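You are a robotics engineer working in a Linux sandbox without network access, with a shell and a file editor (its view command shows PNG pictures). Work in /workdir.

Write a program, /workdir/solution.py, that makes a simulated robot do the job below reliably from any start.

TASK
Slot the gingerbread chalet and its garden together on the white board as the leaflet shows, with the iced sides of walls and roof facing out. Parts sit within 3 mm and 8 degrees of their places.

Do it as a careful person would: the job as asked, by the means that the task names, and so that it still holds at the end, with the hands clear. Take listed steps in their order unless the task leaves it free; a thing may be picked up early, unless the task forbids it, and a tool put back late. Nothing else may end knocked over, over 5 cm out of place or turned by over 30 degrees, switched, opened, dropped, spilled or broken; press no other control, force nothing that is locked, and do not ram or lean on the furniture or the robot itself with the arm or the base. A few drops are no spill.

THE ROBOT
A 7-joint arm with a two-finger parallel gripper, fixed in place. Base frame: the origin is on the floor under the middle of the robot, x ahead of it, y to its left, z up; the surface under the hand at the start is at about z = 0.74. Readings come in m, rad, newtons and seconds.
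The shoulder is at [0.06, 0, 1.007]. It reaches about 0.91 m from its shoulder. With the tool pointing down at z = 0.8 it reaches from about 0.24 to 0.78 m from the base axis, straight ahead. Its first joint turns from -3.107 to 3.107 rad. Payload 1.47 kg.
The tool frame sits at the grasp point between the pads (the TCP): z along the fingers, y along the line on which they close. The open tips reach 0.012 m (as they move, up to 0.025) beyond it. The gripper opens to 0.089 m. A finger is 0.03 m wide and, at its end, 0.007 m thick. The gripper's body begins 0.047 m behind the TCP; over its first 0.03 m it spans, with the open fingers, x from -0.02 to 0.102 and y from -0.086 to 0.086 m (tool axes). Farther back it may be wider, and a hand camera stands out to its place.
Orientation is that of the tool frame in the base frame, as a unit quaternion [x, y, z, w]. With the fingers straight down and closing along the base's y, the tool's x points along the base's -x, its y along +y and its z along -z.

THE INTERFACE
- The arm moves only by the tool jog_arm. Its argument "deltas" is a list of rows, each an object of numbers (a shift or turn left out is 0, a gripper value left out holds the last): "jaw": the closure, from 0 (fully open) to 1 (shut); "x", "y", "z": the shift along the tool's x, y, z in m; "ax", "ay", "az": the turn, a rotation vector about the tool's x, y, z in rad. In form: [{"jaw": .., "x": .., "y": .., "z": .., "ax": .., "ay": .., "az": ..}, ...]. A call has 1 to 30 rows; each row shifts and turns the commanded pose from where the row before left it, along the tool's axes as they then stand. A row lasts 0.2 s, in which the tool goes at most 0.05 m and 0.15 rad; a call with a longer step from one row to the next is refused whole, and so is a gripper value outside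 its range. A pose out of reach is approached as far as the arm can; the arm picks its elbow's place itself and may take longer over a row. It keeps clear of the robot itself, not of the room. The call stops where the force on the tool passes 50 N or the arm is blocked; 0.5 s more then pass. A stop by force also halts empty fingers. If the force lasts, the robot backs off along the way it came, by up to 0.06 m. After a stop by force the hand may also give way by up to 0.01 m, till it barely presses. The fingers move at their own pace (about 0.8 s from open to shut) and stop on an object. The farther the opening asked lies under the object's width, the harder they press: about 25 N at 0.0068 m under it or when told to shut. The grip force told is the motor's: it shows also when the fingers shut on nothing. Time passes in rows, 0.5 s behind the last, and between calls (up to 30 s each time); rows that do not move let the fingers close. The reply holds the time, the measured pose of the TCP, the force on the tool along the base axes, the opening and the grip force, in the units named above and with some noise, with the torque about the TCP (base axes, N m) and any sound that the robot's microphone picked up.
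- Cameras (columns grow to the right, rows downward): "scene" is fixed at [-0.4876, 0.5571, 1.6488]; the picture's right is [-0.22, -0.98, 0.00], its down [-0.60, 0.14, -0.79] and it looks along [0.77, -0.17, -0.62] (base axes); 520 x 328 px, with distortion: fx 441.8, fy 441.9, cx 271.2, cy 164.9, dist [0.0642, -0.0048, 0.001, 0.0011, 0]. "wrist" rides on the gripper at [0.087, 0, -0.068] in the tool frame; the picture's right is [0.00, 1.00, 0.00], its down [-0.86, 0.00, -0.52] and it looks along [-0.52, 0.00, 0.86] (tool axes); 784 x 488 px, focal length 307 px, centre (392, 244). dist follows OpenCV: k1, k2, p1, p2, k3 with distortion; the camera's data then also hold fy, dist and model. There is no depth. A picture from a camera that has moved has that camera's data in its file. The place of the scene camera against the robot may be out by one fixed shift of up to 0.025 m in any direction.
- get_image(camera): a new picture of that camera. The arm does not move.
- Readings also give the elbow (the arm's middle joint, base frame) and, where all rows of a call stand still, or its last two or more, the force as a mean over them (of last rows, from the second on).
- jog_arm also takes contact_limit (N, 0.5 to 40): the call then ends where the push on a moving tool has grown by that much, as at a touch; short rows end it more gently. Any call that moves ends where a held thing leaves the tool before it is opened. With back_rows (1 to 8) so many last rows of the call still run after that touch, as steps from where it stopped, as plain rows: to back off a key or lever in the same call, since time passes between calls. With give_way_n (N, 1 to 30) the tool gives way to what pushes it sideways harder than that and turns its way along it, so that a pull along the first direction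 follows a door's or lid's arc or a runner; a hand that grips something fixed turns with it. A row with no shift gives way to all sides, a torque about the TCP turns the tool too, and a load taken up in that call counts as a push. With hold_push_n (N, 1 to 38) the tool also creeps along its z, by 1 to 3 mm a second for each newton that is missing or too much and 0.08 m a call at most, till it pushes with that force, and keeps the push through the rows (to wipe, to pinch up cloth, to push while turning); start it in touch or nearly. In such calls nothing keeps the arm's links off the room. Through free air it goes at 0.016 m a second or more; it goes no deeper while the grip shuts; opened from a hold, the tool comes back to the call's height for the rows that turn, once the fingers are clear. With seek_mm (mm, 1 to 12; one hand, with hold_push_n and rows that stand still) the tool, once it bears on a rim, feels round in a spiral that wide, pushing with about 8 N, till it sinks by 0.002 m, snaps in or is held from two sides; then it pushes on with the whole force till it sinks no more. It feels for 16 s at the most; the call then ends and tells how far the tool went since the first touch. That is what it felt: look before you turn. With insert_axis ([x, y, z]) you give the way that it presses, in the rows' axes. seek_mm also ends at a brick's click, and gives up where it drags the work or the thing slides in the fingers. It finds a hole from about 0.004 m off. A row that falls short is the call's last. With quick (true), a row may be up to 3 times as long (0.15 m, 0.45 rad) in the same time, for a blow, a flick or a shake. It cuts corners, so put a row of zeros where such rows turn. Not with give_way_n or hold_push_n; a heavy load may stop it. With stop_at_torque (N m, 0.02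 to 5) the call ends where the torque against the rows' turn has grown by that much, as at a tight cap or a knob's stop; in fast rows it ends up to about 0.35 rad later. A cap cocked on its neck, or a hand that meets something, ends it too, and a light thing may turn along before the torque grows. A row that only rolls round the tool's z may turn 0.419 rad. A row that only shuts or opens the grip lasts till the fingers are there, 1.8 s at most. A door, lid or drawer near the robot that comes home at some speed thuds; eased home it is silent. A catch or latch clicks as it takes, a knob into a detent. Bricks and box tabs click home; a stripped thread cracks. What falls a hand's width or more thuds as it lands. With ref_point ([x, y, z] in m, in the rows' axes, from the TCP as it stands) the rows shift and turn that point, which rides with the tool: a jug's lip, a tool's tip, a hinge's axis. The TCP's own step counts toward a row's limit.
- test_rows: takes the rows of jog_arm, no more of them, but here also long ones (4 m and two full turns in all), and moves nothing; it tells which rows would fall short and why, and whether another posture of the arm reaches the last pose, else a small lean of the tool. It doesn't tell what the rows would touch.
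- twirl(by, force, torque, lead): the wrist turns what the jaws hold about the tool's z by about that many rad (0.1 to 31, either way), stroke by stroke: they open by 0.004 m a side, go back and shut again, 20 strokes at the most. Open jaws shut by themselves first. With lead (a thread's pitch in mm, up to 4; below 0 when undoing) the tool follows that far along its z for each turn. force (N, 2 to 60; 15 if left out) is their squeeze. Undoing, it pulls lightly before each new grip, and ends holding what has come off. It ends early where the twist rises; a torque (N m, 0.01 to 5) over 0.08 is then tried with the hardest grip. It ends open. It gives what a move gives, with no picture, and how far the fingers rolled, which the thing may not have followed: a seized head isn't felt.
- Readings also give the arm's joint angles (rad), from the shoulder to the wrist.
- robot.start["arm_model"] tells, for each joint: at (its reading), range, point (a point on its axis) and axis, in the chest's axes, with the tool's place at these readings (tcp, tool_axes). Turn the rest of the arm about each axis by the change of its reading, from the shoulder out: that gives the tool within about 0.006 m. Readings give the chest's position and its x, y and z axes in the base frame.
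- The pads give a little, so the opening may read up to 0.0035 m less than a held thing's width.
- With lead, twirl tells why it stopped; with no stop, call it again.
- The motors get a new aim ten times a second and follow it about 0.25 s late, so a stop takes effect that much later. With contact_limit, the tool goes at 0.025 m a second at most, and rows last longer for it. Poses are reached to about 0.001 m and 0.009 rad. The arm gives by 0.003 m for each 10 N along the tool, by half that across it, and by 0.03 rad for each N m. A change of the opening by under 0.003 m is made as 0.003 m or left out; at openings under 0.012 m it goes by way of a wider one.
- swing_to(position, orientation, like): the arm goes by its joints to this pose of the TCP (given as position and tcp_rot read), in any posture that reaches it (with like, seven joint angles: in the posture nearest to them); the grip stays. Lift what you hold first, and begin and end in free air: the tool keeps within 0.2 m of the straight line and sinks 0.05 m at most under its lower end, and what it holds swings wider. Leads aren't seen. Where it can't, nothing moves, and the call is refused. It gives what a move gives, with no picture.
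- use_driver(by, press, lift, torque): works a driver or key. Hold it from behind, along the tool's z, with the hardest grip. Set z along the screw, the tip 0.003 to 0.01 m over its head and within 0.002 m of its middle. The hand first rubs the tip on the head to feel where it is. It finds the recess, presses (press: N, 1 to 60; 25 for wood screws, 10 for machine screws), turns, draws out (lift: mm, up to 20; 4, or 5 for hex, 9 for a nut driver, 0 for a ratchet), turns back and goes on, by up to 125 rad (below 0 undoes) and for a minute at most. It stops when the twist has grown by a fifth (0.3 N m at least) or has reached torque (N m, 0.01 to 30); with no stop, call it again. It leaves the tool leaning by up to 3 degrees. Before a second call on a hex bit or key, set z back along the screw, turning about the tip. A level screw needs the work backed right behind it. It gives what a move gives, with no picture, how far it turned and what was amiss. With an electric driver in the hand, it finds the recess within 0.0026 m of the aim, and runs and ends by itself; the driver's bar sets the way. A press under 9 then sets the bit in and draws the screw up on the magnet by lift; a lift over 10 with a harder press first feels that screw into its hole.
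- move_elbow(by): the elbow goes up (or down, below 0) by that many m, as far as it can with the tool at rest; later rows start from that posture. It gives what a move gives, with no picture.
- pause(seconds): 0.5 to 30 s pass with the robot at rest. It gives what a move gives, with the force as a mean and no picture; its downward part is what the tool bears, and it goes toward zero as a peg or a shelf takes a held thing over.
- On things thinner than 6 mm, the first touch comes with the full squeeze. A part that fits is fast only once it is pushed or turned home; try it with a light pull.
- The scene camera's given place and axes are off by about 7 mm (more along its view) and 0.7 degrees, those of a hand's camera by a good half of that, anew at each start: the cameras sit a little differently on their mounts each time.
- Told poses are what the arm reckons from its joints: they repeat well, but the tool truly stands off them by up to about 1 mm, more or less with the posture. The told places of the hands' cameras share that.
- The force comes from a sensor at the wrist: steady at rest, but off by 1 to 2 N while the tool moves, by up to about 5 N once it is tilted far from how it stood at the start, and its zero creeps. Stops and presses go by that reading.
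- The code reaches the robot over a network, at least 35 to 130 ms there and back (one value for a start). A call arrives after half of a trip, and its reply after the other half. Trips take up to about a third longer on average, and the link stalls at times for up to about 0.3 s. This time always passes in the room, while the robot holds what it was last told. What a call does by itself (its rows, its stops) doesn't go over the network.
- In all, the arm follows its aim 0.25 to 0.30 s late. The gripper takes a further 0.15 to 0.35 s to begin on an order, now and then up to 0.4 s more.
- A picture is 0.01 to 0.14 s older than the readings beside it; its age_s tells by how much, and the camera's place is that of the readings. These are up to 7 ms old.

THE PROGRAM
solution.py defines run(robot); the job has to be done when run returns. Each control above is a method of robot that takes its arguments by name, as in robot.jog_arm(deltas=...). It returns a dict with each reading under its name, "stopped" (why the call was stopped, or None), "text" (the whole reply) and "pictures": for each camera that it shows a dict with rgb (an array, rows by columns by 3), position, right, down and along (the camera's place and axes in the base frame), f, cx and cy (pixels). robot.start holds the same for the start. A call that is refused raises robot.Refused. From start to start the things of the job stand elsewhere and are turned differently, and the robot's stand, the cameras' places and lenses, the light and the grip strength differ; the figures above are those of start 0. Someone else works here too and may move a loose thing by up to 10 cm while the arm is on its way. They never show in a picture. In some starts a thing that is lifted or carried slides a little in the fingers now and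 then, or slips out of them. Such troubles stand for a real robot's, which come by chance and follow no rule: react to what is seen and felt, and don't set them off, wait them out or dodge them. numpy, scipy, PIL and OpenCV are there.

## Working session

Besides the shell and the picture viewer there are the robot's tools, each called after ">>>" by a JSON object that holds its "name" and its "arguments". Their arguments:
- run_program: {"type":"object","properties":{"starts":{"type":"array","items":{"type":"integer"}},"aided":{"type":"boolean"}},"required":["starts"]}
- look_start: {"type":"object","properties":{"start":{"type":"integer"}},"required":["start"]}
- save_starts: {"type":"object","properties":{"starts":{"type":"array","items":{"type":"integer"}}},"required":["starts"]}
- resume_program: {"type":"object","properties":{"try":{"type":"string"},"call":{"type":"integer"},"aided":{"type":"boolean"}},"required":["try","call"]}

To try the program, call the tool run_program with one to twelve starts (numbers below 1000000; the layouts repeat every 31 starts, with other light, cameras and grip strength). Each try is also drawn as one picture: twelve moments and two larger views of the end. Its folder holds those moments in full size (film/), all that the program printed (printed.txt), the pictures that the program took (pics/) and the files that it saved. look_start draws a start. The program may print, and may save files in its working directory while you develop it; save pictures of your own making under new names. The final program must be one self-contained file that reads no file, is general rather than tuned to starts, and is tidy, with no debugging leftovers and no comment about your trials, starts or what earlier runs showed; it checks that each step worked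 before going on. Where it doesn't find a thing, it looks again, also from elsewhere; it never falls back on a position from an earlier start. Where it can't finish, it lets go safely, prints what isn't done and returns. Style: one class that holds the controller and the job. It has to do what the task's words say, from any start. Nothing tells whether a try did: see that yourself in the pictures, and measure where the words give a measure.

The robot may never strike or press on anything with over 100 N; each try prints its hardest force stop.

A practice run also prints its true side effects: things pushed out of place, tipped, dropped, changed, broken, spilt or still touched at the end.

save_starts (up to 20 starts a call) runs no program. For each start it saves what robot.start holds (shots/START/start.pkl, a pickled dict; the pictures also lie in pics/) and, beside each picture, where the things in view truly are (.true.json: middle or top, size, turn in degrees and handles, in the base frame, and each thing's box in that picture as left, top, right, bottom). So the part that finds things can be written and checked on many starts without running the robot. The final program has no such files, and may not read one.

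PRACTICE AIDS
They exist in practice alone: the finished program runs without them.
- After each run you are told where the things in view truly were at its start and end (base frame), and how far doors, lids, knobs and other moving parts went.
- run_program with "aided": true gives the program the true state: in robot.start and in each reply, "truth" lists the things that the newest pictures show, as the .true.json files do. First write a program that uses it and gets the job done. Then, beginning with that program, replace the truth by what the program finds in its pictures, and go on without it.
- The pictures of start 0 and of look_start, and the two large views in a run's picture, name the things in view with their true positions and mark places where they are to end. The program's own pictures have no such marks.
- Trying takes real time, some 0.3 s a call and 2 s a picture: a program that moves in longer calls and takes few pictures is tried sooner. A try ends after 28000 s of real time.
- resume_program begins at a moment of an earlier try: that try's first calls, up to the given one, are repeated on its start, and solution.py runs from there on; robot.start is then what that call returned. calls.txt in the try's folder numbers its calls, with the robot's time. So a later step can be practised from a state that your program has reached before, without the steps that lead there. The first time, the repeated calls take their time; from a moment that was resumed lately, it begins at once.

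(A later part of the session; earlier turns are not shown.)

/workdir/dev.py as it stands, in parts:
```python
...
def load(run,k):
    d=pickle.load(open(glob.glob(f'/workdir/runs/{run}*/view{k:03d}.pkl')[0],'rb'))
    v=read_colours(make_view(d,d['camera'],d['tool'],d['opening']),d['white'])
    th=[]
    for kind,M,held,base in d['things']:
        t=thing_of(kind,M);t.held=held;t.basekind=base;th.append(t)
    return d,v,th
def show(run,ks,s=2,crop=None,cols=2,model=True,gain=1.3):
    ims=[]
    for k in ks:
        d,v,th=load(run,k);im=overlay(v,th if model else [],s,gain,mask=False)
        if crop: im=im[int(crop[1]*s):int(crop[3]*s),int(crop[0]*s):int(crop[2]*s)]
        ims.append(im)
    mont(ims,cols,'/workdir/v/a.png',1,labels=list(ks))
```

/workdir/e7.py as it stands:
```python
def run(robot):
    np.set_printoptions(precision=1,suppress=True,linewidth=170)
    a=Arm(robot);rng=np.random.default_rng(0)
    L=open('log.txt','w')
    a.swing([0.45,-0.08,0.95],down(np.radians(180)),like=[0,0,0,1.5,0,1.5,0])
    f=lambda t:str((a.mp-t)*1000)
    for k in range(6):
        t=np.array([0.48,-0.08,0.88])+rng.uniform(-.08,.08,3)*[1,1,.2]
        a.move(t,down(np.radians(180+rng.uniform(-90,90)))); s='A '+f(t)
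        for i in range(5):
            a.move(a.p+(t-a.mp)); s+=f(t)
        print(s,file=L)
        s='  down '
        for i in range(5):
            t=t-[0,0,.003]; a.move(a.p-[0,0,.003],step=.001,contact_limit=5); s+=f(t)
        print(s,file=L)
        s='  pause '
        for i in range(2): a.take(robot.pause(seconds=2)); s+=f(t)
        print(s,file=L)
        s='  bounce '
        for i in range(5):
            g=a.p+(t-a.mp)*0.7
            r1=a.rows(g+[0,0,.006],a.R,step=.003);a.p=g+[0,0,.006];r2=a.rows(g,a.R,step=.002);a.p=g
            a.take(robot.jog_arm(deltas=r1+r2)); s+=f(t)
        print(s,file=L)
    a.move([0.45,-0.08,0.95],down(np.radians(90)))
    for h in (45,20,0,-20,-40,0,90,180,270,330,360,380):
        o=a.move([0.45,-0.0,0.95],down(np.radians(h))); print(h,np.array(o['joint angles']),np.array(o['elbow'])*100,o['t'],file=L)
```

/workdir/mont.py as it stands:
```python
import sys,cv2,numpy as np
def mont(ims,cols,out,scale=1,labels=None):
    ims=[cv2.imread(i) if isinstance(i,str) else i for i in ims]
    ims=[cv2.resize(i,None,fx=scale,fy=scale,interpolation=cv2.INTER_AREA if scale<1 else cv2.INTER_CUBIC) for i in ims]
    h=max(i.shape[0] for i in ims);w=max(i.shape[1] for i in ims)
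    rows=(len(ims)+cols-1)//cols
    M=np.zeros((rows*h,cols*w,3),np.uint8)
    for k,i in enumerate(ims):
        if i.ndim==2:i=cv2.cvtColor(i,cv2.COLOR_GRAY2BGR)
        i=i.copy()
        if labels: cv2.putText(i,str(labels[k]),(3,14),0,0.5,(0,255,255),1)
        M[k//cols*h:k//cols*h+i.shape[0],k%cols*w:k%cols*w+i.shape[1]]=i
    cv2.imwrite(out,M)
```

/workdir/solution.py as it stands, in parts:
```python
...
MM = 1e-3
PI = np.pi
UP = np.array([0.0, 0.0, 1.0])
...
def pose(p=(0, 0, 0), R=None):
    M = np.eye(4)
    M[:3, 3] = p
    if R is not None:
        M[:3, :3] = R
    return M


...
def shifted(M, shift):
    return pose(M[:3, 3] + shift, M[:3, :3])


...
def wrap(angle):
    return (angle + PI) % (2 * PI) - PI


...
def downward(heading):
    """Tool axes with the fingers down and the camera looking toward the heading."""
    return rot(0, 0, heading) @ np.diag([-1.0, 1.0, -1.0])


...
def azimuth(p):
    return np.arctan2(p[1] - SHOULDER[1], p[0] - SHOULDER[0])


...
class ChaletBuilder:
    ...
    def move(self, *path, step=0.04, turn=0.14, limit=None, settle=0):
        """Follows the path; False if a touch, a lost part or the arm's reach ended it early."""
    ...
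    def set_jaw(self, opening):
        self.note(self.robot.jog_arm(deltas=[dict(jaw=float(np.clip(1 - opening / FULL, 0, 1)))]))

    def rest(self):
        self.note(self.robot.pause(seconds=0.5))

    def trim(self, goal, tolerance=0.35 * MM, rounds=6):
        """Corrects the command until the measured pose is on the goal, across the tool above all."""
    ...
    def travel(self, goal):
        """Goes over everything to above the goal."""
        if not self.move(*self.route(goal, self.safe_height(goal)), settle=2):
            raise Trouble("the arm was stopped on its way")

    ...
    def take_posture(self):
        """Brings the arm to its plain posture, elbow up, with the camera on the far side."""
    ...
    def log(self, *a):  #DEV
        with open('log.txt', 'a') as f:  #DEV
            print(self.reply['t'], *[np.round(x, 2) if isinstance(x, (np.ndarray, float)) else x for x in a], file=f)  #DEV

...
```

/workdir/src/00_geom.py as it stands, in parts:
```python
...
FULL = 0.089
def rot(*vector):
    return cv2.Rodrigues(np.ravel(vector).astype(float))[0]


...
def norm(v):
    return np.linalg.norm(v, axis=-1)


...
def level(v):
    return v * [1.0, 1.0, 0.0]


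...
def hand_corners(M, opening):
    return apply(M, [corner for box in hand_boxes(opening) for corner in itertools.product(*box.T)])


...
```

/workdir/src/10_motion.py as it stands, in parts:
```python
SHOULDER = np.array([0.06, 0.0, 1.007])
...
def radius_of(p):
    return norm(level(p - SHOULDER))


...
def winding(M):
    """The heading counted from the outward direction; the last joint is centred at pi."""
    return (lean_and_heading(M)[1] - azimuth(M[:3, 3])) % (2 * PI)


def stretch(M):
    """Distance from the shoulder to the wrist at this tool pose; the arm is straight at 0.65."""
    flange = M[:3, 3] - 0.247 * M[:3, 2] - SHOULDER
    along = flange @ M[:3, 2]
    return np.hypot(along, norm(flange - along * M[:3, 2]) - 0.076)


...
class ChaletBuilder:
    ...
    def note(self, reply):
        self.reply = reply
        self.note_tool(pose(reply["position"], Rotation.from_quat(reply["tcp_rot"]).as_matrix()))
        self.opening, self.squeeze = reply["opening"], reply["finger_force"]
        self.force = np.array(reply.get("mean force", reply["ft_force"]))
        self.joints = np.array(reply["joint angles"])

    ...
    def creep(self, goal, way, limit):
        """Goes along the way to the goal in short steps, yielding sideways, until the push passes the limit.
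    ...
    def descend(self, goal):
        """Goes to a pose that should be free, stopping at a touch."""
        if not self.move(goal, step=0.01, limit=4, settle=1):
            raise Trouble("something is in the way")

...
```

View /workdir/v/a.png

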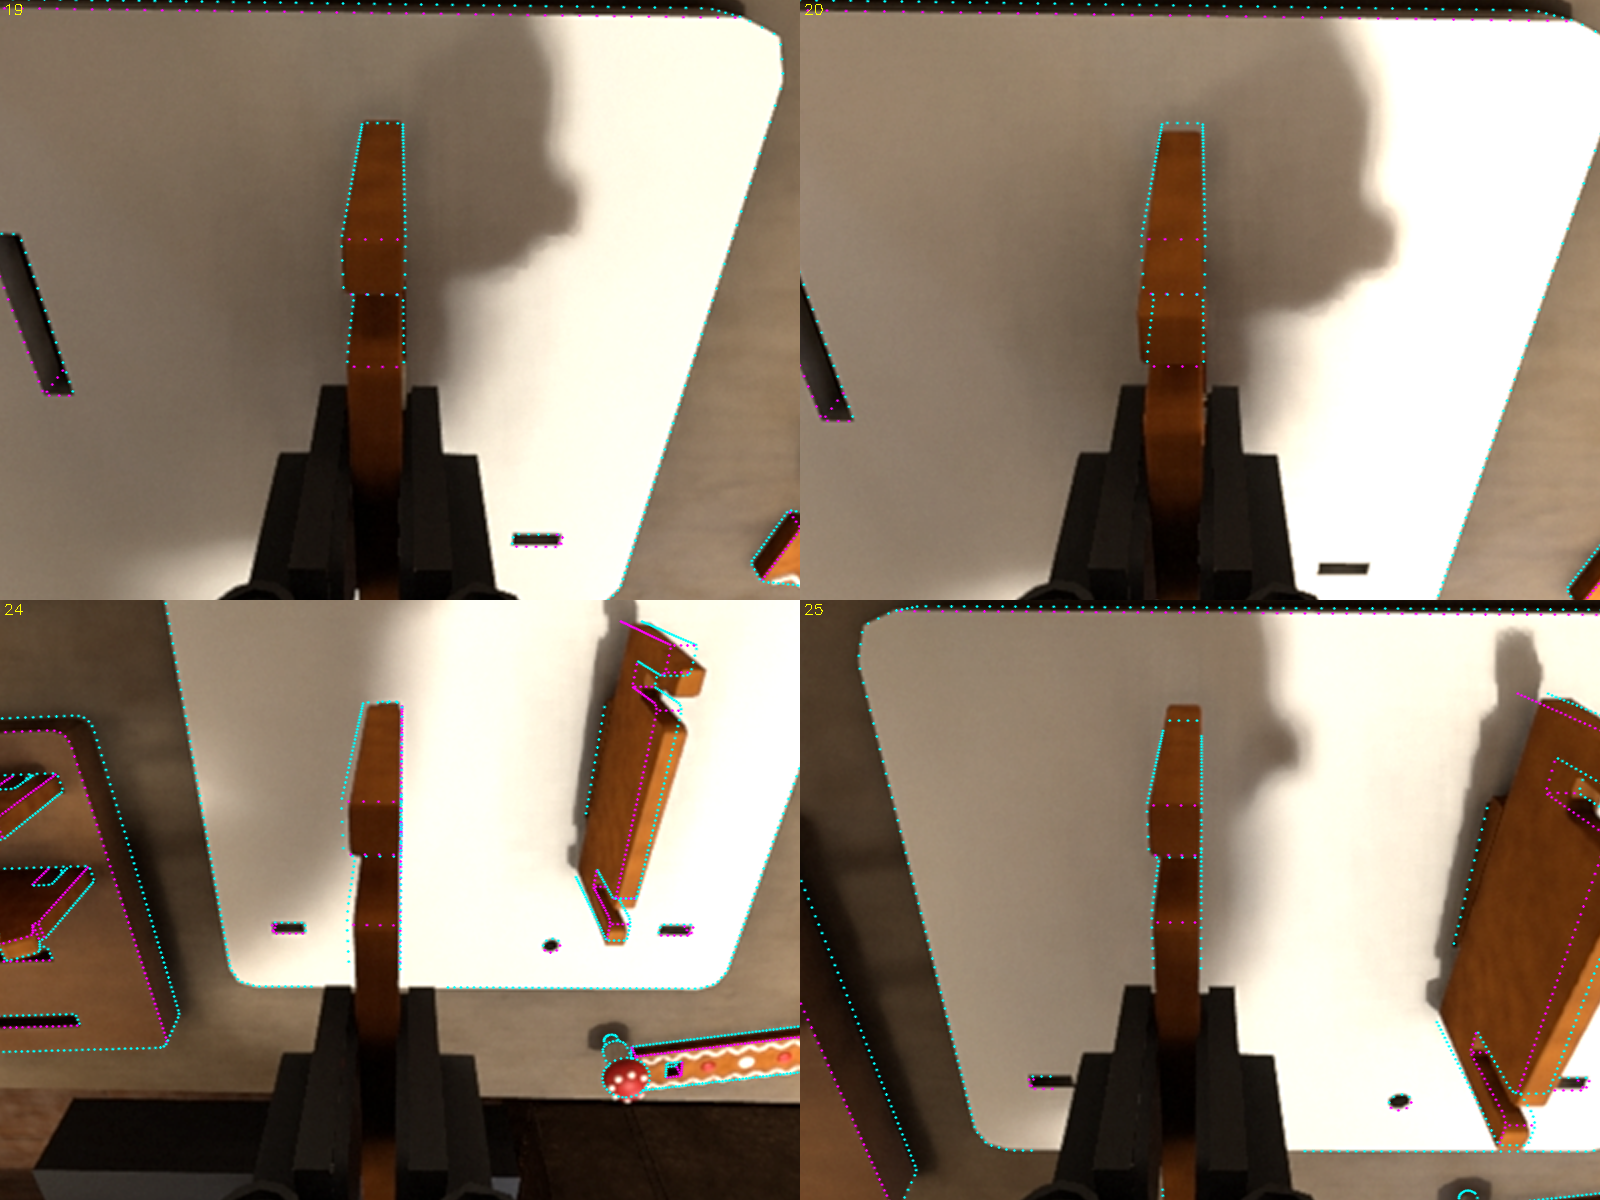

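```bash
cd /workdir
cat > exp.sh <<'EOF'
#!/bin/bash
cd /workdir; cat src/*.py $1 > solution.py; python3 -c "import ast;ast.parse(open('solution.py').read())"
EOF
chmod +x exp.sh; cat > e11.py <<'EOF'

def run(robot):
    b=ChaletBuilder(robot)
    tr=robot.start['truth']
    b.take_posture()
    B=np.array(tr[0]['centre'])
    M=pose(B+[0,0,.10],downward(azimuth(B)+PI+.5))
    b.travel(M);b.move(M,settle=2)
    for name,st,kw in (('half',.0005,{}),('one',.001,{}),('halflim',.0005,dict(limit=2)),('half3',.0005,dict(settle=2))):
        P=[]
        for k in range(12):
            b.move(shifted(b.aim,-UP*st),**kw);P.append(b.tool[:3,3]-b.aim[:3,3])
        b.log(name,'\n',np.array(P).T*1000)
        b.move(shifted(M,UP*.01));b.move(M,settle=1)
    P=[]
    for k in range(6): b.rest();P.append(b.tool[:3,3]-b.aim[:3,3])
    b.log('rest\n',np.array(P).T*1000)
    L=[]
    for a in (6.5,6.5,6.5,6.7,6.7,7,7,7,6,6):
        b.set_jaw(.017);b.set_jaw(a*MM);L.append((a,round(b.opening*1000,1)))
    b.log('free',L)
    for idx,W,depth in ((1,8,22),(3,8,13),(2,8,33),(4,8,22),(10,6,35),(11,6,13)):
        t=tr[idx];c=np.array(t['centre']);top=t['foot_top_z'][1]
        h=np.radians(t['yaw'])
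        if abs(wrap(h-azimuth(c)))<PI/2: h+=PI
        M=pose([c[0],c[1],top-depth*MM+.0254],downward(h))
        b.set_jaw((W+9)*MM)
        b.travel(M);b.move(shifted(M,UP*.05),settle=1);b.trim(shifted(M,UP*.05));b.move(M,step=.01,settle=1);b.trim(M)
        L=[]
        for d in (.75,.75,1,1,1,1.25,1.25,1.25,1.5,1.5,1.5,1.75,1.75,2,2,2.5,2.5):
            t0=b.reply['t'];b.set_jaw((W-d)*MM);L.append(f"{d}:{b.opening*1000:.1f}/{b.squeeze:.1f}/{b.reply['t']-t0:.1f}s")
            f=b.squeeze
            b.set_jaw((W+9)*MM)
            if f>12: break
        b.log(t['name'],depth,*L)
        b.move(shifted(b.aim,UP*.06),step=.01)
EOF
./exp.sh e11.py
```

```text
(no output)
```

>>> {"name": "run_program", "arguments": {"starts": [1,20], "aided": true}}

```text
start 1: the program ran to its end; ended at 304 s after 253 calls; force stops 0; side effects: none; picture: runs/017_start1/film.png
truly, at the start (base frame, m): gingerbread board middle [0.45, -0.08, 0.748], turned -89.0 degrees; gingerbread side wall middle [0.325, 0.159, 0.783], turned -86.0 degrees; gingerbread gable middle [0.415, 0.165, 0.798], turned -86.0 degrees; gingerbread side wall middle [0.37, 0.162, 0.783], turned -86.0 degrees; gingerbread gable middle [0.46, 0.168, 0.798], turned -86.0 degrees; gingerbread roof plank middle [0.292, -0.408, 0.744], turned 167.0 degrees; gingerbread roof plank middle [0.363, -0.336, 0.744], turned -7.0 degrees; gingerbread roof plank middle [0.29, -0.249, 0.744], turned 11.0 degrees; gingerbread roof plank middle [0.437, -0.331, 0.744], turned -166.0 degrees; sugar ridge beam middle [0.567, -0.311, 0.746], turned -2.0 degrees; red-dotted fir half middle [0.613, 0.134, 0.789], turned -89.0 degrees; white-dotted fir half middle [0.614, 0.064, 0.784], turned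 -89.0 degrees; red-dotted fir half middle [0.615, -0.006, 0.789], turned -89.0 degrees; white-dotted fir half middle [0.616, -0.076, 0.784], turned -89.0 degrees; gingerbread chimney middle [0.545, 0.115, 0.759], turned 111.0 degrees; marzipan toadstool middle [0.297, -0.169, 0.759], turned -85.0 degrees
truly, at the end (base frame, m): gingerbread board middle [0.45, -0.08, 0.748], turned -89.0 degrees; gingerbread side wall middle [0.325, 0.159, 0.783], turned -86.0 degrees; gingerbread gable middle [0.415, 0.165, 0.798], turned -86.0 degrees; gingerbread side wall middle [0.369, 0.162, 0.783], turned -86.0 degrees; gingerbread gable middle [0.459, 0.167, 0.798], turned -86.0 degrees; gingerbread roof plank middle [0.292, -0.408, 0.744], turned 167.0 degrees; gingerbread roof plank middle [0.363, -0.336, 0.744], turned -7.0 degrees; gingerbread roof plank middle [0.29, -0.249, 0.744], turned 11.0 degrees; gingerbread roof plank middle [0.437, -0.331, 0.744], turned -166.0 degrees; sugar ridge beam middle [0.567, -0.311, 0.746], turned -2.0 degrees; red-dotted fir half middle [0.613, 0.134, 0.789], turned -89.0 degrees; white-dotted fir half middle [0.613, 0.064, 0.784], turned -89.0 degrees; red-dotted fir half middle [0.615, -0.006, 0.789], turned -89.0 degrees; white-dotted fir half middle [0.616, -0.076, 0.784], turned -89.0 degrees; gingerbread chimney middle [0.545, 0.115, 0.759], turned 111.0 degrees; marzipan toadstool middle [0.297, -0.169, 0.759], turned -85.0 degrees

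start 20: the program ran to its end; ended at 281 s after 252 calls; force stops 0; side effects: none; picture: runs/017_start20/film.png
truly, at the start (base frame, m): gingerbread board middle [0.334, 0.342, 0.748], turned -43.0 degrees; gingerbread side wall middle [0.088, 0.465, 0.783], turned -56.0 degrees; gingerbread gable middle [0.162, 0.515, 0.798], turned -56.0 degrees; gingerbread side wall middle [0.125, 0.49, 0.783], turned -56.0 degrees; gingerbread gable middle [0.199, 0.541, 0.798], turned -56.0 degrees; gingerbread roof plank middle [0.306, 0.17, 0.744], turned -131.0 degrees; gingerbread roof plank middle [0.443, 0.079, 0.744], turned 24.0 degrees; gingerbread roof plank middle [0.495, 0.185, 0.744], turned 46.0 degrees; gingerbread roof plank middle [0.598, 0.325, 0.744], turned -154.0 degrees; sugar ridge beam middle [0.625, 0.165, 0.746], turned 36.0 degrees; red-dotted fir half middle [0.267, 0.638, 0.789], turned -44.0 degrees; white-dotted fir half middle [0.317, 0.589, 0.784], turned -44.0 degrees; red-dotted fir half middle [0.367, 0.54, 0.789], turned -44.0 degrees; white-dotted fir half middle [0.417, 0.491, 0.784], turned -44.0 degrees; gingerbread chimney middle [0.262, 0.19, 0.767], turned -164.0 degrees; marzipan toadstool middle [0.659, 0.238, 0.759], turned -110.0 degrees
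truly, at the end (base frame, m): gingerbread board middle [0.334, 0.342, 0.748], turned -43.0 degrees; gingerbread side wall middle [0.088, 0.465, 0.783], turned -56.0 degrees; gingerbread gable middle [0.162, 0.515, 0.798], turned -56.0 degrees; gingerbread side wall middle [0.125, 0.49, 0.783], turned -56.0 degrees; gingerbread gable middle [0.199, 0.541, 0.798], turned -56.0 degrees; gingerbread roof plank middle [0.306, 0.17, 0.744], turned -131.0 degrees; gingerbread roof plank middle [0.443, 0.079, 0.744], turned 24.0 degrees; gingerbread roof plank middle [0.495, 0.185, 0.744], turned 46.0 degrees; gingerbread roof plank middle [0.598, 0.325, 0.744], turned -154.0 degrees; sugar ridge beam middle [0.625, 0.165, 0.746], turned 36.0 degrees; red-dotted fir half middle [0.267, 0.638, 0.789], turned -44.0 degrees; white-dotted fir half middle [0.316, 0.589, 0.784], turned -44.0 degrees; red-dotted fir half middle [0.367, 0.54, 0.789], turned -44.0 degrees; white-dotted fir half middle [0.417, 0.491, 0.784], turned -44.0 degrees; gingerbread chimney middle [0.262, 0.19, 0.767], turned -164.0 degrees; marzipan toadstool middle [0.659, 0.238, 0.759], turned -110.0 degrees
```

```bash
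cd /workdir && cat runs/017_start*/log.txt | sed 's/gingerbread//'
```

```text
18.8 half 
 [[-0.2 -0.3 -0.2 -0.1  0.  -0.1  0.  -0.1  0.  -0.1  0.   0. ]
 [ 0.4  0.2  0.2  0.2  0.2  0.1  0.1  0.1  0.1  0.2  0.1  0.1]
 [ 0.8 -0.   0.6 -0.2  0.4 -0.1  0.5  0.1  0.7  0.2  0.9  0.1]]
30.6 one 
 [[-0.7  0.5  0.1  0.   0.1 -0.1 -0.1  0.1  0.3  0.2  0.  -0.1]
 [ 0.3  0.1  0.2  0.1  0.2  0.1  0.1  0.2  0.   0.  -0.1 -0.1]
 [ 0.3  0.4  0.   0.  -0.3 -0.1  0.9 -0.1 -0.2 -0.3  0.   0.9]]
42.3 halflim 
 [[-0.1 -0.4 -0.3 -0.4 -0.3 -0.3 -0.2 -0.3 -0.2 -0.2 -0.1 -0.3]
 [ 0.4  0.5  0.5  0.3  0.3  0.4  0.4  0.2  0.1  0.3  0.3  0.2]
 [ 0.8 -0.   0.7 -0.   0.7  0.2  0.8  0.1  0.7  0.1  0.7  0.2]]
58.9 half3 
 [[-0.4 -0.1  0.  -0.3 -0.2 -0.2 -0.1 -0.2 -0.1 -0.4 -0.4 -0.4]
 [ 0.   0.2  0.2  0.1  0.1  0.1  0.1  0.3  0.3  0.2  0.2  0.2]
 [ 0.3 -0.1  0.5 -0.1  0.5 -0.4  0.2 -0.2  0.4 -0.3  0.3  0.8]]
67.1 rest
 [[-0.4 -0.4 -0.4 -0.4 -0.4 -0.4]
 [ 0.4  0.5  0.5  0.5  0.5  0.5]
 [ 0.5  0.5  0.5  0.5  0.5  0.5]]
92.4 free [(6.5, 6.9), (6.5, 5.6), (6.5, 6.9), (6.7, 6.0), (6.7, 6.4), (7, 6.4), (7, 7.1), (7, 6.0), (6, 6.4), (6, 6.9)]
125.5  side wall 22 0.75:8.0/0.8/1.2s 0.75:8.0/0.0/1.4s 1:7.6/4.2/1.2s 1:8.0/2.4/1.2s 1:8.0/1.1/1.4s 1.25:7.6/4.5/1.2s 1.25:8.0/1.5/1.3s 1.25:7.1/18.5/1.2s
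149.5  side wall 13 0.75:8.0/2.4/1.3s 0.75:8.0/1.3/1.4s 1:8.0/1.1/1.2s 1:7.6/3.6/1.2s 1:8.0/1.9/1.1s 1.25:7.1/18.3/1.4s
169.9  gable 33 0.75:8.0/2.0/1.3s 0.75:8.0/0.7/1.2s 1:8.0/0.6/1.2s 1:7.1/18.3/1.4s
197.5  gable 22 0.75:8.0/2.1/1.2s 0.75:8.0/1.2/1.2s 1:8.0/0.5/1.2s 1:7.6/4.0/1.2s 1:8.0/2.0/1.2s 1.25:6.9/18.2/1.6s
249.3 red-dotted fir half 35 0.75:6.0/3.7/1.2s 0.75:6.0/0.1/1.3s 1:5.6/5.2/1.2s 1:5.2/2.1/2.0s 1:5.2/1.4/1.8s 1.25:5.2/4.8/1.4s 1.25:5.2/4.5/1.2s 1.25:5.2/4.9/1.2s 1.5:5.2/4.5/1.2s 1.5:5.2/5.0/1.3s 1.5:5.2/4.9/1.2s 1.75:5.2/5.0/1.2s 1.75:5.2/4.8/1.2s 2:5.2/4.7/1.2s 2:5.2/4.7/1.2s 2.5:5.2/4.8/1.1s 2.5:5.2/4.5/1.2s
302.1 white-dotted fir half 13 0.75:6.0/0.2/1.4s 0.75:6.0/0.1/1.3s 1:5.6/4.9/1.4s 1:5.2/2.0/1.9s 1:5.2/1.7/2.1s 1.25:5.2/4.8/1.2s 1.25:5.2/5.0/1.2s 1.25:5.2/4.7/1.2s 1.5:5.2/5.1/1.2s 1.5:5.2/4.7/1.2s 1.5:5.2/4.9/1.4s 1.75:5.2/4.6/1.2s 1.75:5.2/4.6/1.2s 2:5.2/4.8/1.2s 2:5.2/5.0/1.3s 2.5:5.2/4.5/1.2s 2.5:5.2/4.9/1.3s
17.1 half 
 [[ 0.3  0.6  0.6  0.3  0.4  0.6  0.6  0.5  0.4  0.4  0.5  0.5]
 [ 0.   0.   0.  -0.3 -0.3 -0.1  0.   0.1 -0.1 -0.2  0.  -0.1]
 [ 0.4  0.1  0.7 -0.   0.6 -0.   0.6 -0.  -0.3  0.2 -0.5 -0. ]]
28.2 one 
 [[-0.1  0.4  0.2  0.2 -0.1  0.   0.1 -0.2  0.   0.  -0.2 -0.1]
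 [ 0.2  0.2  0.   0.   0.   0.1  0.   0.  -0.1 -0.2 -0.3 -0.2]
 [ 0.5  0.   0.5  0.3  0.3  0.3  0.4  0.2  0.   0.  -0.1 -0.2]]
39.3 halflim 
 [[ 0.1  0.4  0.4  0.1  0.1  0.2  0.2  0.   0.3  0.2  0.2  0.2]
 [-0.3 -0.4 -0.4 -0.5 -0.5 -0.4 -0.3 -0.5 -0.4 -0.5 -0.3 -0.3]
 [ 0.6 -0.   0.6  0.1  0.7  0.1  0.8  0.3 -0.2  0.4 -0.3  0.3]]
55.2 half3 
 [[ 0.2  0.3  0.2  0.3  0.1  0.2  0.1  0.2  0.   0.1  0.   0.1]
 [-0.1 -0.1 -0.1 -0.1 -0.1 -0.1 -0.3 -0.3 -0.2 -0.2  0.   0. ]
 [-0.4  0.2 -0.3  0.3 -0.3  0.3 -0.3  0.3 -0.4  0.2 -0.4  0.2]]
63.4 rest
 [[0.1 0.1 0.1 0.1 0.1 0.1]
 [0.  0.  0.  0.  0.  0. ]
 [0.1 0.1 0.1 0.1 0.1 0.1]]
88.0 free [(6.5, 6.4), (6.5, 6.7), (6.5, 7.2), (6.7, 6.7), (6.7, 5.6), (7, 7.2), (7, 6.7), (7, 7.2), (6, 6.7), (6, 5.6)]
111.2  side wall 22 0.75:8.0/0.9/1.2s 0.75:8.0/0.4/1.2s 1:7.7/3.9/1.1s 1:8.0/1.9/1.2s 1:8.0/1.1/1.1s 1.25:7.7/4.3/1.2s 1.25:7.7/19.4/1.2s
125.4  side wall 13 0.75:8.0/1.8/1.3s 0.75:8.0/0.6/1.2s 1:7.7/19.4/1.2s
159.0  gable 33 0.75:8.0/1.0/1.2s 0.75:8.0/0.4/1.2s 1:7.7/3.8/1.4s 1:8.0/1.7/1.2s 1:8.0/1.0/1.1s 1.25:7.7/3.7/1.2s 1.25:7.7/20.1/1.4s
181.9  gable 22 0.75:8.0/1.7/1.2s 0.75:8.0/0.8/1.2s 1:7.7/18.8/1.2s
229.9 red-dotted fir half 35 0.75:6.1/0.1/1.1s 0.75:6.1/0.1/1.0s 1:6.1/4.7/1.2s 1:5.6/5.4/1.4s 1:5.6/5.3/1.0s 1.25:5.6/5.6/1.1s 1.25:5.6/5.6/1.0s 1.25:5.6/5.1/1.2s 1.5:5.6/5.5/1.1s 1.5:6.1/5.0/1.2s 1.5:6.1/5.4/1.1s 1.75:6.1/5.1/1.2s 1.75:6.1/5.6/1.3s 2:6.1/5.4/1.2s 2:6.1/5.4/1.4s 2.5:5.1/27.2/1.4s
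279.5 white-dotted fir half 13 0.75:6.1/0.1/1.2s 0.75:6.1/0.0/1.2s 1:6.1/4.5/1.2s 1:6.1/4.9/1.2s 1:6.1/5.2/1.2s 1.25:6.1/5.7/1.2s 1.25:6.1/5.5/1.3s 1.25:6.1/5.2/1.2s 1.5:6.1/5.6/1.2s 1.5:6.1/5.3/1.2s 1.5:6.1/5.9/1.2s 1.75:6.1/4.9/1.4s 1.75:6.1/5.7/1.2s 2:6.1/4.8/1.1s 2:6.1/5.6/1.2s 2.5:4.8/26.4/1.4s
```

```bash
cd /workdir && cat > e12.py <<'EOF'

def run(robot):
    b=ChaletBuilder(robot)
    tr=robot.start['truth']
    b.take_posture()
    W=8
    t=[x for x in tr if 'side wall' in x['name']][0];c=np.array(t['centre']);top=t['foot_top_z'][1]
    h=np.radians(t['yaw'])
    if abs(wrap(h-azimuth(c)))<PI/2: h+=PI
    M=pose([c[0],c[1],top-22*MM+.0254],downward(h))
    b.set_jaw((W+9)*MM)
    b.travel(M);b.move(shifted(M,UP*.05),settle=1);b.trim(shifted(M,UP*.05));b.move(M,step=.01,settle=1);b.trim(M)
    J=lambda mm: dict(jaw=1-mm*MM/FULL)
    conds=[('from12 1.5',12,[J(6.5)]),('from10.5 1.5',10.5,[J(6.5)]),('from12 2',12,[J(6)]),('from17 1.5',17,[J(6.5)]),('from30 1.5',30,[J(6.5)]),
           ('move17 1.5',17,[dict(J(6.5),z=1e-4),{},{},dict(z=-1e-4)]),('steps17 1.5',17,[J(13.5),J(10),J(6.5)]),('from12 3.5',12,[J(4.5)]),('from12 1',12,[J(7)])]
    for name,start,rows in conds:
        L=[]
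        for k in range(10):
            b.set_jaw(start*MM);o=b.opening
            b.note(robot.jog_arm(deltas=rows));L.append(f"{o*1000:.1f}>{b.opening*1000:.1f}/{b.squeeze:.1f}")
        b.log(name,*L)
    b.set_jaw(.017);b.move(shifted(b.aim,UP*.06),step=.01)
EOF
./exp.sh e12.py
```

```text
(no output)
```

>>> {"name": "run_program", "arguments": {"starts": [20], "aided": true}}

```text
start 20: the program ran to its end; ended at 262 s after 194 calls; force stops 0; side effects: none; picture: runs/018_start20/film.png
truly, at the start (base frame, m): gingerbread board middle [0.334, 0.342, 0.748], turned -43.0 degrees; gingerbread side wall middle [0.088, 0.465, 0.783], turned -56.0 degrees; gingerbread gable middle [0.162, 0.515, 0.798], turned -56.0 degrees; gingerbread side wall middle [0.125, 0.49, 0.783], turned -56.0 degrees; gingerbread gable middle [0.199, 0.541, 0.798], turned -56.0 degrees; gingerbread roof plank middle [0.306, 0.17, 0.744], turned -131.0 degrees; gingerbread roof plank middle [0.443, 0.079, 0.744], turned 24.0 degrees; gingerbread roof plank middle [0.495, 0.185, 0.744], turned 46.0 degrees; gingerbread roof plank middle [0.598, 0.325, 0.744], turned -154.0 degrees; sugar ridge beam middle [0.625, 0.165, 0.746], turned 36.0 degrees; red-dotted fir half middle [0.267, 0.638, 0.789], turned -44.0 degrees; white-dotted fir half middle [0.317, 0.589, 0.784], turned -44.0 degrees; red-dotted fir half middle [0.367, 0.54, 0.789], turned -44.0 degrees; white-dotted fir half middle [0.417, 0.491, 0.784], turned -44.0 degrees; gingerbread chimney middle [0.262, 0.19, 0.767], turned -164.0 degrees; marzipan toadstool middle [0.659, 0.238, 0.759], turned -110.0 degrees
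truly, at the end (base frame, m): gingerbread board middle [0.334, 0.342, 0.748], turned -43.0 degrees; gingerbread side wall middle [0.088, 0.465, 0.783], turned -56.0 degrees; gingerbread gable middle [0.162, 0.515, 0.798], turned -56.0 degrees; gingerbread side wall middle [0.125, 0.49, 0.783], turned -56.0 degrees; gingerbread gable middle [0.199, 0.541, 0.798], turned -56.0 degrees; gingerbread roof plank middle [0.306, 0.17, 0.744], turned -131.0 degrees; gingerbread roof plank middle [0.443, 0.079, 0.744], turned 24.0 degrees; gingerbread roof plank middle [0.495, 0.185, 0.744], turned 46.0 degrees; gingerbread roof plank middle [0.598, 0.325, 0.744], turned -154.0 degrees; red-dotted fir half middle [0.267, 0.638, 0.789], turned -44.0 degrees; white-dotted fir half middle [0.317, 0.589, 0.784], turned -44.0 degrees; red-dotted fir half middle [0.367, 0.54, 0.789], turned -44.0 degrees; white-dotted fir half middle [0.417, 0.491, 0.784], turned -44.0 degrees; gingerbread chimney middle [0.262, 0.19, 0.767], turned -164.0 degrees; wall holder middle [0.144, 0.503, 0.751], turned -56.0 degrees; fir holder middle [0.37, 0.537, 0.751], turned -44.0 degrees
```

```bash
cd /workdir && cat runs/018_start*/log.txt
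```

```text
40.3 from12 1.5 12.0>8.0/3.5 11.5>7.7/19.4 11.5>7.7/19.0 11.5>7.7/19.2 11.5>7.7/18.8 11.5>7.7/19.5 11.5>7.7/19.2 11.5>7.7/19.3 11.5>7.7/18.7 11.5>7.7/19.6
68.8 from10.5 1.5 10.9>8.0/4.0 10.4>7.7/19.1 10.9>7.7/19.2 10.4>8.0/3.6 10.4>7.7/19.3 10.9>7.7/4.8 10.4>7.7/5.1 10.4>7.7/19.7 10.4>7.7/18.9 10.4>7.7/5.5
92.2 from12 2 12.5>7.7/6.0 12.5>7.7/19.9 11.5>7.7/5.8 12.5>7.7/19.5 11.5>7.7/5.7 12.5>7.7/18.8 11.5>7.7/5.7 12.5>7.7/19.5 11.5>7.7/5.7 12.5>7.7/19.6
117.6 from17 1.5 16.3>7.7/19.1 16.3>7.7/18.9 16.3>7.7/19.0 16.3>7.7/19.3 16.3>7.7/19.3 16.3>7.7/19.8 16.3>7.7/19.2 16.3>7.7/19.3 16.8>7.7/19.4 16.3>7.7/18.8
144.9 from30 1.5 29.6>7.7/20.0 29.6>7.7/19.4 29.6>7.7/19.1 29.6>7.7/19.4 29.6>7.7/19.3 29.6>7.7/19.0 29.6>7.7/19.3 29.6>7.7/19.8 29.6>7.7/19.5 29.6>7.7/19.3
176.2 move17 1.5 16.8>7.7/19.7 16.3>7.7/19.3 16.3>7.7/19.2 16.3>7.7/19.5 16.3>7.7/19.4 16.3>7.7/19.1 16.3>7.7/19.1 16.3>7.7/19.1 16.3>7.7/19.8 16.3>7.7/19.2
210.1 steps17 1.5 16.3>8.0/3.6 16.3>8.0/3.5 16.3>7.7/3.6 16.3>12.8/0.1 16.3>7.7/3.9 16.3>7.7/5.0 17.6>9.1/1.2 16.8>7.7/19.4 16.8>8.0/3.5 16.8>7.7/4.7
235.3 from12 3.5 11.5>7.7/20.7 11.5>7.7/20.2 11.5>7.7/20.9 11.5>7.7/21.0 11.5>7.7/21.4 11.5>7.7/20.7 11.5>7.7/19.9 11.5>7.7/21.0 11.5>7.7/20.9 11.5>7.7/21.0
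258.5 from12 1 11.5>8.0/1.6 11.5>8.0/0.5 12.0>8.0/0.8 12.0>8.0/0.1 12.0>8.0/0.0 12.0>7.7/3.7 11.5>8.0/1.8 11.5>8.0/1.5 11.5>8.0/0.5 12.0>8.0/0.4
```

```bash
cd /workdir && python3 - <<'EOF'
s=open('e12.py').read()
a=s.index("    conds=");c=s.index("    b.set_jaw(.017);b.move")
s=s[:a]+'''    rng=np.random.default_rng(0)
    for start,d in ((10.6,.9),(10.6,1.1),(10.4,1.3),(12.5,.9),(12.5,1.1),(17,.8)):
        L=[]
        for k in range(24):
            b.set_jaw((start+rng.uniform(0,.6))*MM);b.set_jaw((W-d)*MM);L.append(b.squeeze)
        b.log(start,d,*[f'{x:.1f}' if x<12 else 'T' for x in L])
'''+s[c:]
open('e12.py','w').write(s)
EOF
./exp.sh e12.py
```

```text
(no output)
```

>>> {"name": "run_program", "arguments": {"starts": [3,5], "aided": true}}

```text
start 3: the program ran to its end; ended at 405 s after 296 calls; force stops 0; side effects: none; picture: runs/019_start3/film.png
truly, at the start (base frame, m): gingerbread board middle [0.35, 0.401, 0.748], turned -44.0 degrees; gingerbread side wall middle [0.098, 0.47, 0.783], turned -42.0 degrees; gingerbread gable middle [0.158, 0.537, 0.798], turned -42.0 degrees; gingerbread side wall middle [0.128, 0.504, 0.783], turned -42.0 degrees; gingerbread gable middle [0.188, 0.571, 0.798], turned -42.0 degrees; gingerbread roof plank middle [0.426, 0.152, 0.744], turned 52.0 degrees; gingerbread roof plank middle [0.477, 0.194, 0.744], turned 43.0 degrees; gingerbread roof plank middle [0.524, 0.23, 0.744], turned 52.0 degrees; gingerbread roof plank middle [0.555, 0.295, 0.744], turned 42.0 degrees; sugar ridge beam middle [0.589, 0.327, 0.746], turned -138.0 degrees; red-dotted fir half middle [0.354, 0.641, 0.789], turned -42.0 degrees; white-dotted fir half middle [0.406, 0.594, 0.784], turned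 -42.0 degrees; red-dotted fir half middle [0.458, 0.548, 0.789], turned -42.0 degrees; white-dotted fir half middle [0.51, 0.501, 0.784], turned -42.0 degrees; gingerbread chimney middle [0.462, 0.288, 0.75], turned 54.0 degrees; marzipan toadstool middle [0.444, 0.505, 0.759], turned -43.0 degrees
truly, at the end (base frame, m): gingerbread board middle [0.35, 0.401, 0.748], turned -44.0 degrees; gingerbread side wall middle [0.098, 0.47, 0.783], turned -42.0 degrees; gingerbread gable middle [0.158, 0.537, 0.798], turned -42.0 degrees; gingerbread side wall middle [0.128, 0.504, 0.783], turned -42.0 degrees; gingerbread gable middle [0.188, 0.571, 0.798], turned -42.0 degrees; gingerbread roof plank middle [0.426, 0.152, 0.744], turned 52.0 degrees; gingerbread roof plank middle [0.477, 0.194, 0.744], turned 43.0 degrees; gingerbread roof plank middle [0.524, 0.23, 0.744], turned 52.0 degrees; sugar ridge beam middle [0.589, 0.327, 0.746], turned -138.0 degrees; red-dotted fir half middle [0.354, 0.641, 0.789], turned -42.0 degrees; white-dotted fir half middle [0.406, 0.594, 0.784], turned -42.0 degrees; red-dotted fir half middle [0.458, 0.548, 0.789], turned -42.0 degrees; white-dotted fir half middle [0.51, 0.501, 0.784], turned -42.0 degrees; marzipan toadstool middle [0.444, 0.505, 0.759], turned -43.0 degrees; wall holder middle [0.143, 0.52, 0.751], turned -42.0 degrees; fir holder middle [0.462, 0.544, 0.751], turned -42.0 degrees

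start 5: the program ran to its end; ended at 410 s after 306 calls; force stops 0; side effects: none; picture: runs/019_start5/film.png
truly, at the start (base frame, m): gingerbread board middle [0.315, 0.336, 0.748], turned -48.0 degrees; gingerbread side wall middle [0.075, 0.482, 0.783], turned -46.0 degrees; gingerbread gable middle [0.14, 0.544, 0.798], turned -46.0 degrees; gingerbread side wall middle [0.108, 0.513, 0.783], turned -46.0 degrees; gingerbread gable middle [0.173, 0.575, 0.798], turned -46.0 degrees; gingerbread roof plank middle [0.398, 0.08, 0.744], turned -152.0 degrees; gingerbread roof plank middle [0.465, 0.114, 0.744], turned 42.0 degrees; gingerbread roof plank middle [0.499, 0.173, 0.744], turned 49.0 degrees; gingerbread roof plank middle [0.535, 0.231, 0.744], turned 43.0 degrees; sugar ridge beam middle [0.676, 0.245, 0.746], turned -16.0 degrees; red-dotted fir half middle [0.278, 0.632, 0.789], turned -45.0 degrees; white-dotted fir half middle [0.327, 0.583, 0.784], turned -45.0 degrees; red-dotted fir half middle [0.377, 0.533, 0.789], turned -45.0 degrees; white-dotted fir half middle [0.426, 0.483, 0.784], turned -45.0 degrees; gingerbread chimney middle [0.562, 0.262, 0.759], turned 9.0 degrees; marzipan toadstool middle [0.343, 0.646, 0.759], turned 14.0 degrees
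truly, at the end (base frame, m): gingerbread board middle [0.315, 0.336, 0.748], turned -48.0 degrees; gingerbread side wall middle [0.075, 0.482, 0.783], turned -46.0 degrees; gingerbread gable middle [0.14, 0.544, 0.798], turned -46.0 degrees; gingerbread side wall middle [0.108, 0.513, 0.783], turned -46.0 degrees; gingerbread gable middle [0.173, 0.575, 0.798], turned -46.0 degrees; gingerbread roof plank middle [0.398, 0.08, 0.744], turned -152.0 degrees; gingerbread roof plank middle [0.465, 0.114, 0.744], turned 42.0 degrees; gingerbread roof plank middle [0.499, 0.173, 0.744], turned 49.0 degrees; gingerbread roof plank middle [0.535, 0.231, 0.744], turned 43.0 degrees; sugar ridge beam middle [0.676, 0.245, 0.746], turned -16.0 degrees; red-dotted fir half middle [0.278, 0.632, 0.789], turned -45.0 degrees; white-dotted fir half middle [0.327, 0.583, 0.784], turned -45.0 degrees; red-dotted fir half middle [0.377, 0.533, 0.789], turned -45.0 degrees; white-dotted fir half middle [0.426, 0.483, 0.784], turned -45.0 degrees; marzipan toadstool middle [0.343, 0.646, 0.759], turned 14.0 degrees; wall holder middle [0.124, 0.528, 0.751], turned -46.0 degrees
```

```bash
cd /workdir && cat runs/019_start*/log.txt
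```

```text
83.2 10.6 0.9 1.8 2.3 1.1 1.2 2.1 1.2 0.5 0.6 1.8 0.7 0.1 1.3 0.3 1.8 1.1 1.0 0.3 2.1 0.9 0.3 0.6 1.0 1.3 2.6
152.2 10.6 1.1 3.1 0.8 T T 1.0 1.8 2.9 0.8 T 2.0 T T T T 1.4 3.2 2.5 1.9 T 2.7 1.2 1.1 2.1 1.2
223.8 10.4 1.3 3.3 T 2.2 T T T T 2.6 T 2.8 3.1 T T T 2.3 T T 2.5 2.7 T T 3.5 2.1 T
281.4 12.5 0.9 0.2 0.3 2.9 1.2 0.9 0.0 2.9 1.1 0.4 0.2 3.0 0.8 0.2 0.0 3.4 0.4 0.8 0.1 3.3 1.9 0.4 0.1 3.2 0.8
342.4 12.5 1.1 T T T T T T T T T T T T T T T T T T T T T T T T
402.4 17 0.8 0.2 0.1 0.1 2.6 0.7 0.5 0.1 2.8 1.0 0.6 0.0 2.9 1.1 0.5 0.1 3.2 1.7 0.8 0.0 3.0 1.3 0.6 0.1 2.9
90.9 10.6 0.9 T 2.1 0.4 0.0 3.6 1.4 0.6 2.3 1.6 0.9 2.1 0.8 3.8 1.7 1.0 2.4 3.4 3.8 4.2 1.4 3.0 3.6 4.1 1.5
159.4 10.6 1.1 2.8 1.7 T 3.7 2.4 T 1.1 4.2 1.8 3.0 1.9 T T T 3.6 1.2 2.4 3.6 3.6 1.3 T T 3.4 T
229.4 10.4 1.3 3.9 3.8 T T T T 4.0 T T T T T 3.6 3.9 3.8 3.8 T 4.3 4.4 4.4 T 2.9 T T
287.4 12.5 0.9 1.5 0.5 0.0 4.2 1.7 0.6 0.5 0.1 3.7 2.1 0.5 0.5 0.1 3.6 2.1 0.8 0.4 0.2 3.7 1.3 0.2 0.1 0.1 3.7
346.6 12.5 1.1 1.8 T 1.2 T 1.1 T 1.6 T 1.5 T 1.0 T 1.1 T T 1.4 T 1.5 T 1.4 T 1.2 T 2.0
406.9 17 0.8 0.6 0.0 0.1 4.0 1.7 1.0 0.1 0.0 3.9 1.3 1.0 0.4 0.0 3.7 2.4 1.5 0.3 0.1 4.2 1.4 0.6 0.2 0.0 3.9
```

```bash
cd /workdir
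cat > e13.py <<'EOF'

def run(robot):
    b=ChaletBuilder(robot)
    tr=robot.start['truth']
    b.take_posture()
    rng=np.random.default_rng(0)
    def closes(name,W,depth,ds,turn):
        t=min([x for x in tr if name in x['name']],key=lambda x:radius_of(np.array(x['centre'])));c=np.array(t['centre']);top=t['foot_top_z'][1]
        if radius_of(c)>.7: return
        h=np.radians(t['yaw']+turn)
        if abs(wrap(h-azimuth(c)))<PI/2: h+=PI
        M=pose([c[0],c[1],top-depth*MM+.0254],downward(h))
        b.set_jaw((W+9)*MM)
        b.travel(M);b.move(shifted(M,UP*.04),settle=1);b.trim(shifted(M,UP*.04));b.move(M,step=.01,settle=1);b.trim(M)
        for d in ds:
            L=[]
            for k in range(10):
                b.set_jaw((W-d)*MM);L.append(b.squeeze);b.set_jaw((W+6+rng.uniform(0,3))*MM)
            b.log(name,d,*[f'{x:.1f}' for x in L])
        b.move(shifted(b.aim,UP*.06),step=.01)
    closes('plank',30.7,6,(2,2.6),90);closes('beam',18,6,(1.6,2.2),90);closes('chimney',21,16,(1.8,2.4),0);closes('toadstool',26,19.5,(2,2.6),0)
    t=max([x for x in tr if 'plank' in x['name'] or 'beam' in x['name']],key=lambda x:radius_of(np.array(x['centre'])))
    c=np.array(t['centre']);c[2]=t['foot_top_z'][1]
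    h=np.radians(t['yaw']+90);across=rot(0,0,h)[:,1];across*=np.sign(across@level(c-SHOULDER))
    b.set_jaw(0)
    for lean in np.radians(np.arange(10,50,5)):
        R=rot(np.cross(-UP,across)*lean)@downward(h)
        if winding(pose(c,R))<.8 or winding(pose(c,R))>5.5: R=R@rot(0,0,PI)
        M=pose(c,R);low=hand_corners(M,0)[:16];low=low[np.argsort(low[:,2])[:2]].mean(0)
        M=shifted(M,c-low)
        if stretch(shifted(M,UP*.02))<.635: break
    b.log('drag',t['name'],c,np.degrees(lean),stretch(M))
    b.travel(M);b.descend(shifted(M,UP*.005));b.creep(shifted(M,-UP*.004),-UP,2.5)
    for k in range(6):
        b.move(shifted(b.aim,-across*.015),step=.005);r=robot.get_image(camera='wrist')
        b.log(b.tool[:3,3]*1000,b.force,[(x['centre'],x['yaw']) for x in r['truth'] if x['name']==t['name'] and norm(np.array(x['centre'])-b.tool[:3,3])<.1][-1:])
    b.move(shifted(b.aim,UP*.05))
EOF
./exp.sh e13.py
```

```text
(no output)
```

>>> {"name": "run_program", "arguments": {"starts": [2,30], "aided": true}}

```text
start 2: the program ran to its end; ended at 228 s after 191 calls; force stops 0; side effects: none; picture: runs/020_start2/film.png
truly, at the start (base frame, m): gingerbread board middle [0.433, 0.282, 0.748], turned 32.0 degrees; gingerbread side wall middle [0.259, 0.441, 0.783], turned -44.0 degrees; gingerbread gable middle [0.322, 0.506, 0.798], turned -44.0 degrees; gingerbread side wall middle [0.291, 0.474, 0.783], turned -44.0 degrees; gingerbread gable middle [0.353, 0.538, 0.798], turned -44.0 degrees; gingerbread roof plank middle [0.552, 0.012, 0.744], turned 27.0 degrees; gingerbread roof plank middle [0.73, 0.251, 0.744], turned 110.0 degrees; gingerbread roof plank middle [0.605, 0.138, 0.744], turned -142.0 degrees; gingerbread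 roof plank middle [0.65, 0.185, 0.744], turned 41.0 degrees; sugar ridge beam middle [0.848, 0.19, 0.746], turned -161.0 degrees; red-dotted fir half middle [0.459, 0.564, 0.789], turned -47.0 degrees; white-dotted fir half middle [0.506, 0.512, 0.784], turned -47.0 degrees; red-dotted fir half middle [0.554, 0.461, 0.789], turned -47.0 degrees; white-dotted fir half middle [0.601, 0.409, 0.784], turned -47.0 degrees; gingerbread chimney middle [0.566, 0.1, 0.759], turned 141.0 degrees; marzipan toadstool middle [0.442, 0.067, 0.759], turned -26.0 degrees
truly, at the end (base frame, m): gingerbread board middle [0.433, 0.282, 0.748], turned 32.0 degrees; gingerbread side wall middle [0.259, 0.441, 0.783], turned -44.0 degrees; gingerbread gable middle [0.322, 0.506, 0.798], turned -44.0 degrees; gingerbread side wall middle [0.291, 0.474, 0.783], turned -44.0 degrees; gingerbread gable middle [0.353, 0.538, 0.798], turned -44.0 degrees; gingerbread roof plank middle [0.552, 0.012, 0.744], turned 27.0 degrees; gingerbread roof plank middle [0.73, 0.251, 0.744], turned 110.0 degrees; gingerbread roof plank middle [0.605, 0.138, 0.744], turned -142.0 degrees; gingerbread roof plank middle [0.65, 0.185, 0.744], turned 41.0 degrees; sugar ridge beam middle [0.768, 0.161, 0.746], turned -150.0 degrees; red-dotted fir half middle [0.459, 0.564, 0.789], turned -47.0 degrees; white-dotted fir half middle [0.506, 0.512, 0.784], turned -47.0 degrees; red-dotted fir half middle [0.554, 0.461, 0.789], turned -47.0 degrees; white-dotted fir half middle [0.601, 0.409, 0.784], turned -47.0 degrees; gingerbread chimney middle [0.567, 0.102, 0.759], turned 141.0 degrees; marzipan toadstool middle [0.499, 0.121, 0.75], turned -29.0 degrees

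start 30: the program ran to its end; ended at 233 s after 176 calls; force stops 0; side effects: none; picture: runs/020_start30/film.png
truly, at the start (base frame, m): gingerbread board middle [0.477, 0.297, 0.748], turned -45.0 degrees; gingerbread side wall middle [0.276, 0.479, 0.783], turned -45.0 degrees; gingerbread gable middle [0.34, 0.543, 0.798], turned -45.0 degrees; gingerbread side wall middle [0.308, 0.511, 0.783], turned -45.0 degrees; gingerbread gable middle [0.371, 0.574, 0.798], turned -45.0 degrees; gingerbread roof plank middle [0.564, 0.059, 0.744], turned -113.0 degrees; gingerbread roof plank middle [0.619, 0.114, 0.744], turned 45.0 degrees; gingerbread roof plank middle [0.667, 0.17, 0.744], turned 45.0 degrees; gingerbread roof plank middle [0.796, 0.253, 0.744], turned 54.0 degrees; sugar ridge beam middle [0.787, 0.158, 0.746], turned -125.0 degrees; red-dotted fir half middle [0.448, 0.617, 0.789], turned -48.0 degrees; white-dotted fir half middle [0.494, 0.564, 0.784], turned -48.0 degrees; red-dotted fir half middle [0.541, 0.512, 0.789], turned -48.0 degrees; white-dotted fir half middle [0.587, 0.459, 0.784], turned -48.0 degrees; gingerbread chimney middle [0.577, 0.416, 0.759], turned -134.0 degrees; marzipan toadstool middle [0.672, 0.255, 0.759], turned 138.0 degrees
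truly, at the end (base frame, m): gingerbread board middle [0.477, 0.297, 0.748], turned -45.0 degrees; gingerbread side wall middle [0.276, 0.479, 0.783], turned -45.0 degrees; gingerbread gable middle [0.34, 0.543, 0.798], turned -45.0 degrees; gingerbread side wall middle [0.308, 0.511, 0.783], turned -45.0 degrees; gingerbread gable middle [0.371, 0.574, 0.798], turned -45.0 degrees; gingerbread roof plank middle [0.562, 0.06, 0.744], turned -113.0 degrees; gingerbread roof plank middle [0.619, 0.114, 0.744], turned 45.0 degrees; gingerbread roof plank middle [0.667, 0.17, 0.744], turned 45.0 degrees; gingerbread roof plank middle [0.759, 0.2, 0.744], turned 53.0 degrees; sugar ridge beam middle [0.778, 0.142, 0.746], turned -112.0 degrees; marzipan toadstool middle [0.672, 0.255, 0.759], turned 138.0 degrees; red mailer left inner wall middle [0.765, 0.034, 0.741], turned to 0.0 degrees (shut 90.0, open 0.0); red mailer left wall top middle [0.792, 0.008, 0.741], turned to 0.0 degrees (shut 90.0, open 0.0); red mailer left back ear middle [0.892, 0.038, 0.741], turned to 0.0 degrees (shut 90.0, open 0.0); red mailer left outer wall middle [0.818, -0.019, 0.741], turned to -0.0 degrees (shut 90.0, open 0.0); red mailer left lid wing middle [0.964, 0.098, 0.741], turned to 0.0 degrees (shut 90.0, open 0.0)
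truly, parts that move: red mailer left inner wall turns from 90 (shut) to 0 (open) degrees: 0 at the start, 0 to 0 on the way, 0 at the end; red mailer left wall top turns from 90 (shut) to 0 (open) degrees: 0 at the start, 0 to 0 on the way, 0 at the end; red mailer left back ear turns from 90 (shut) to 0 (open) degrees: 0 at the start, 0 to 0 on the way, 0 at the end; red mailer left outer wall turns from 90 (shut) to 0 (open) degrees: -0 at the start, -0 to -0 on the way, -0 at the end; red mailer left lid wing turns from 90 (shut) to 0 (open) degrees: 0 at the start, 0 to 0 on the way, 0 at the end
```

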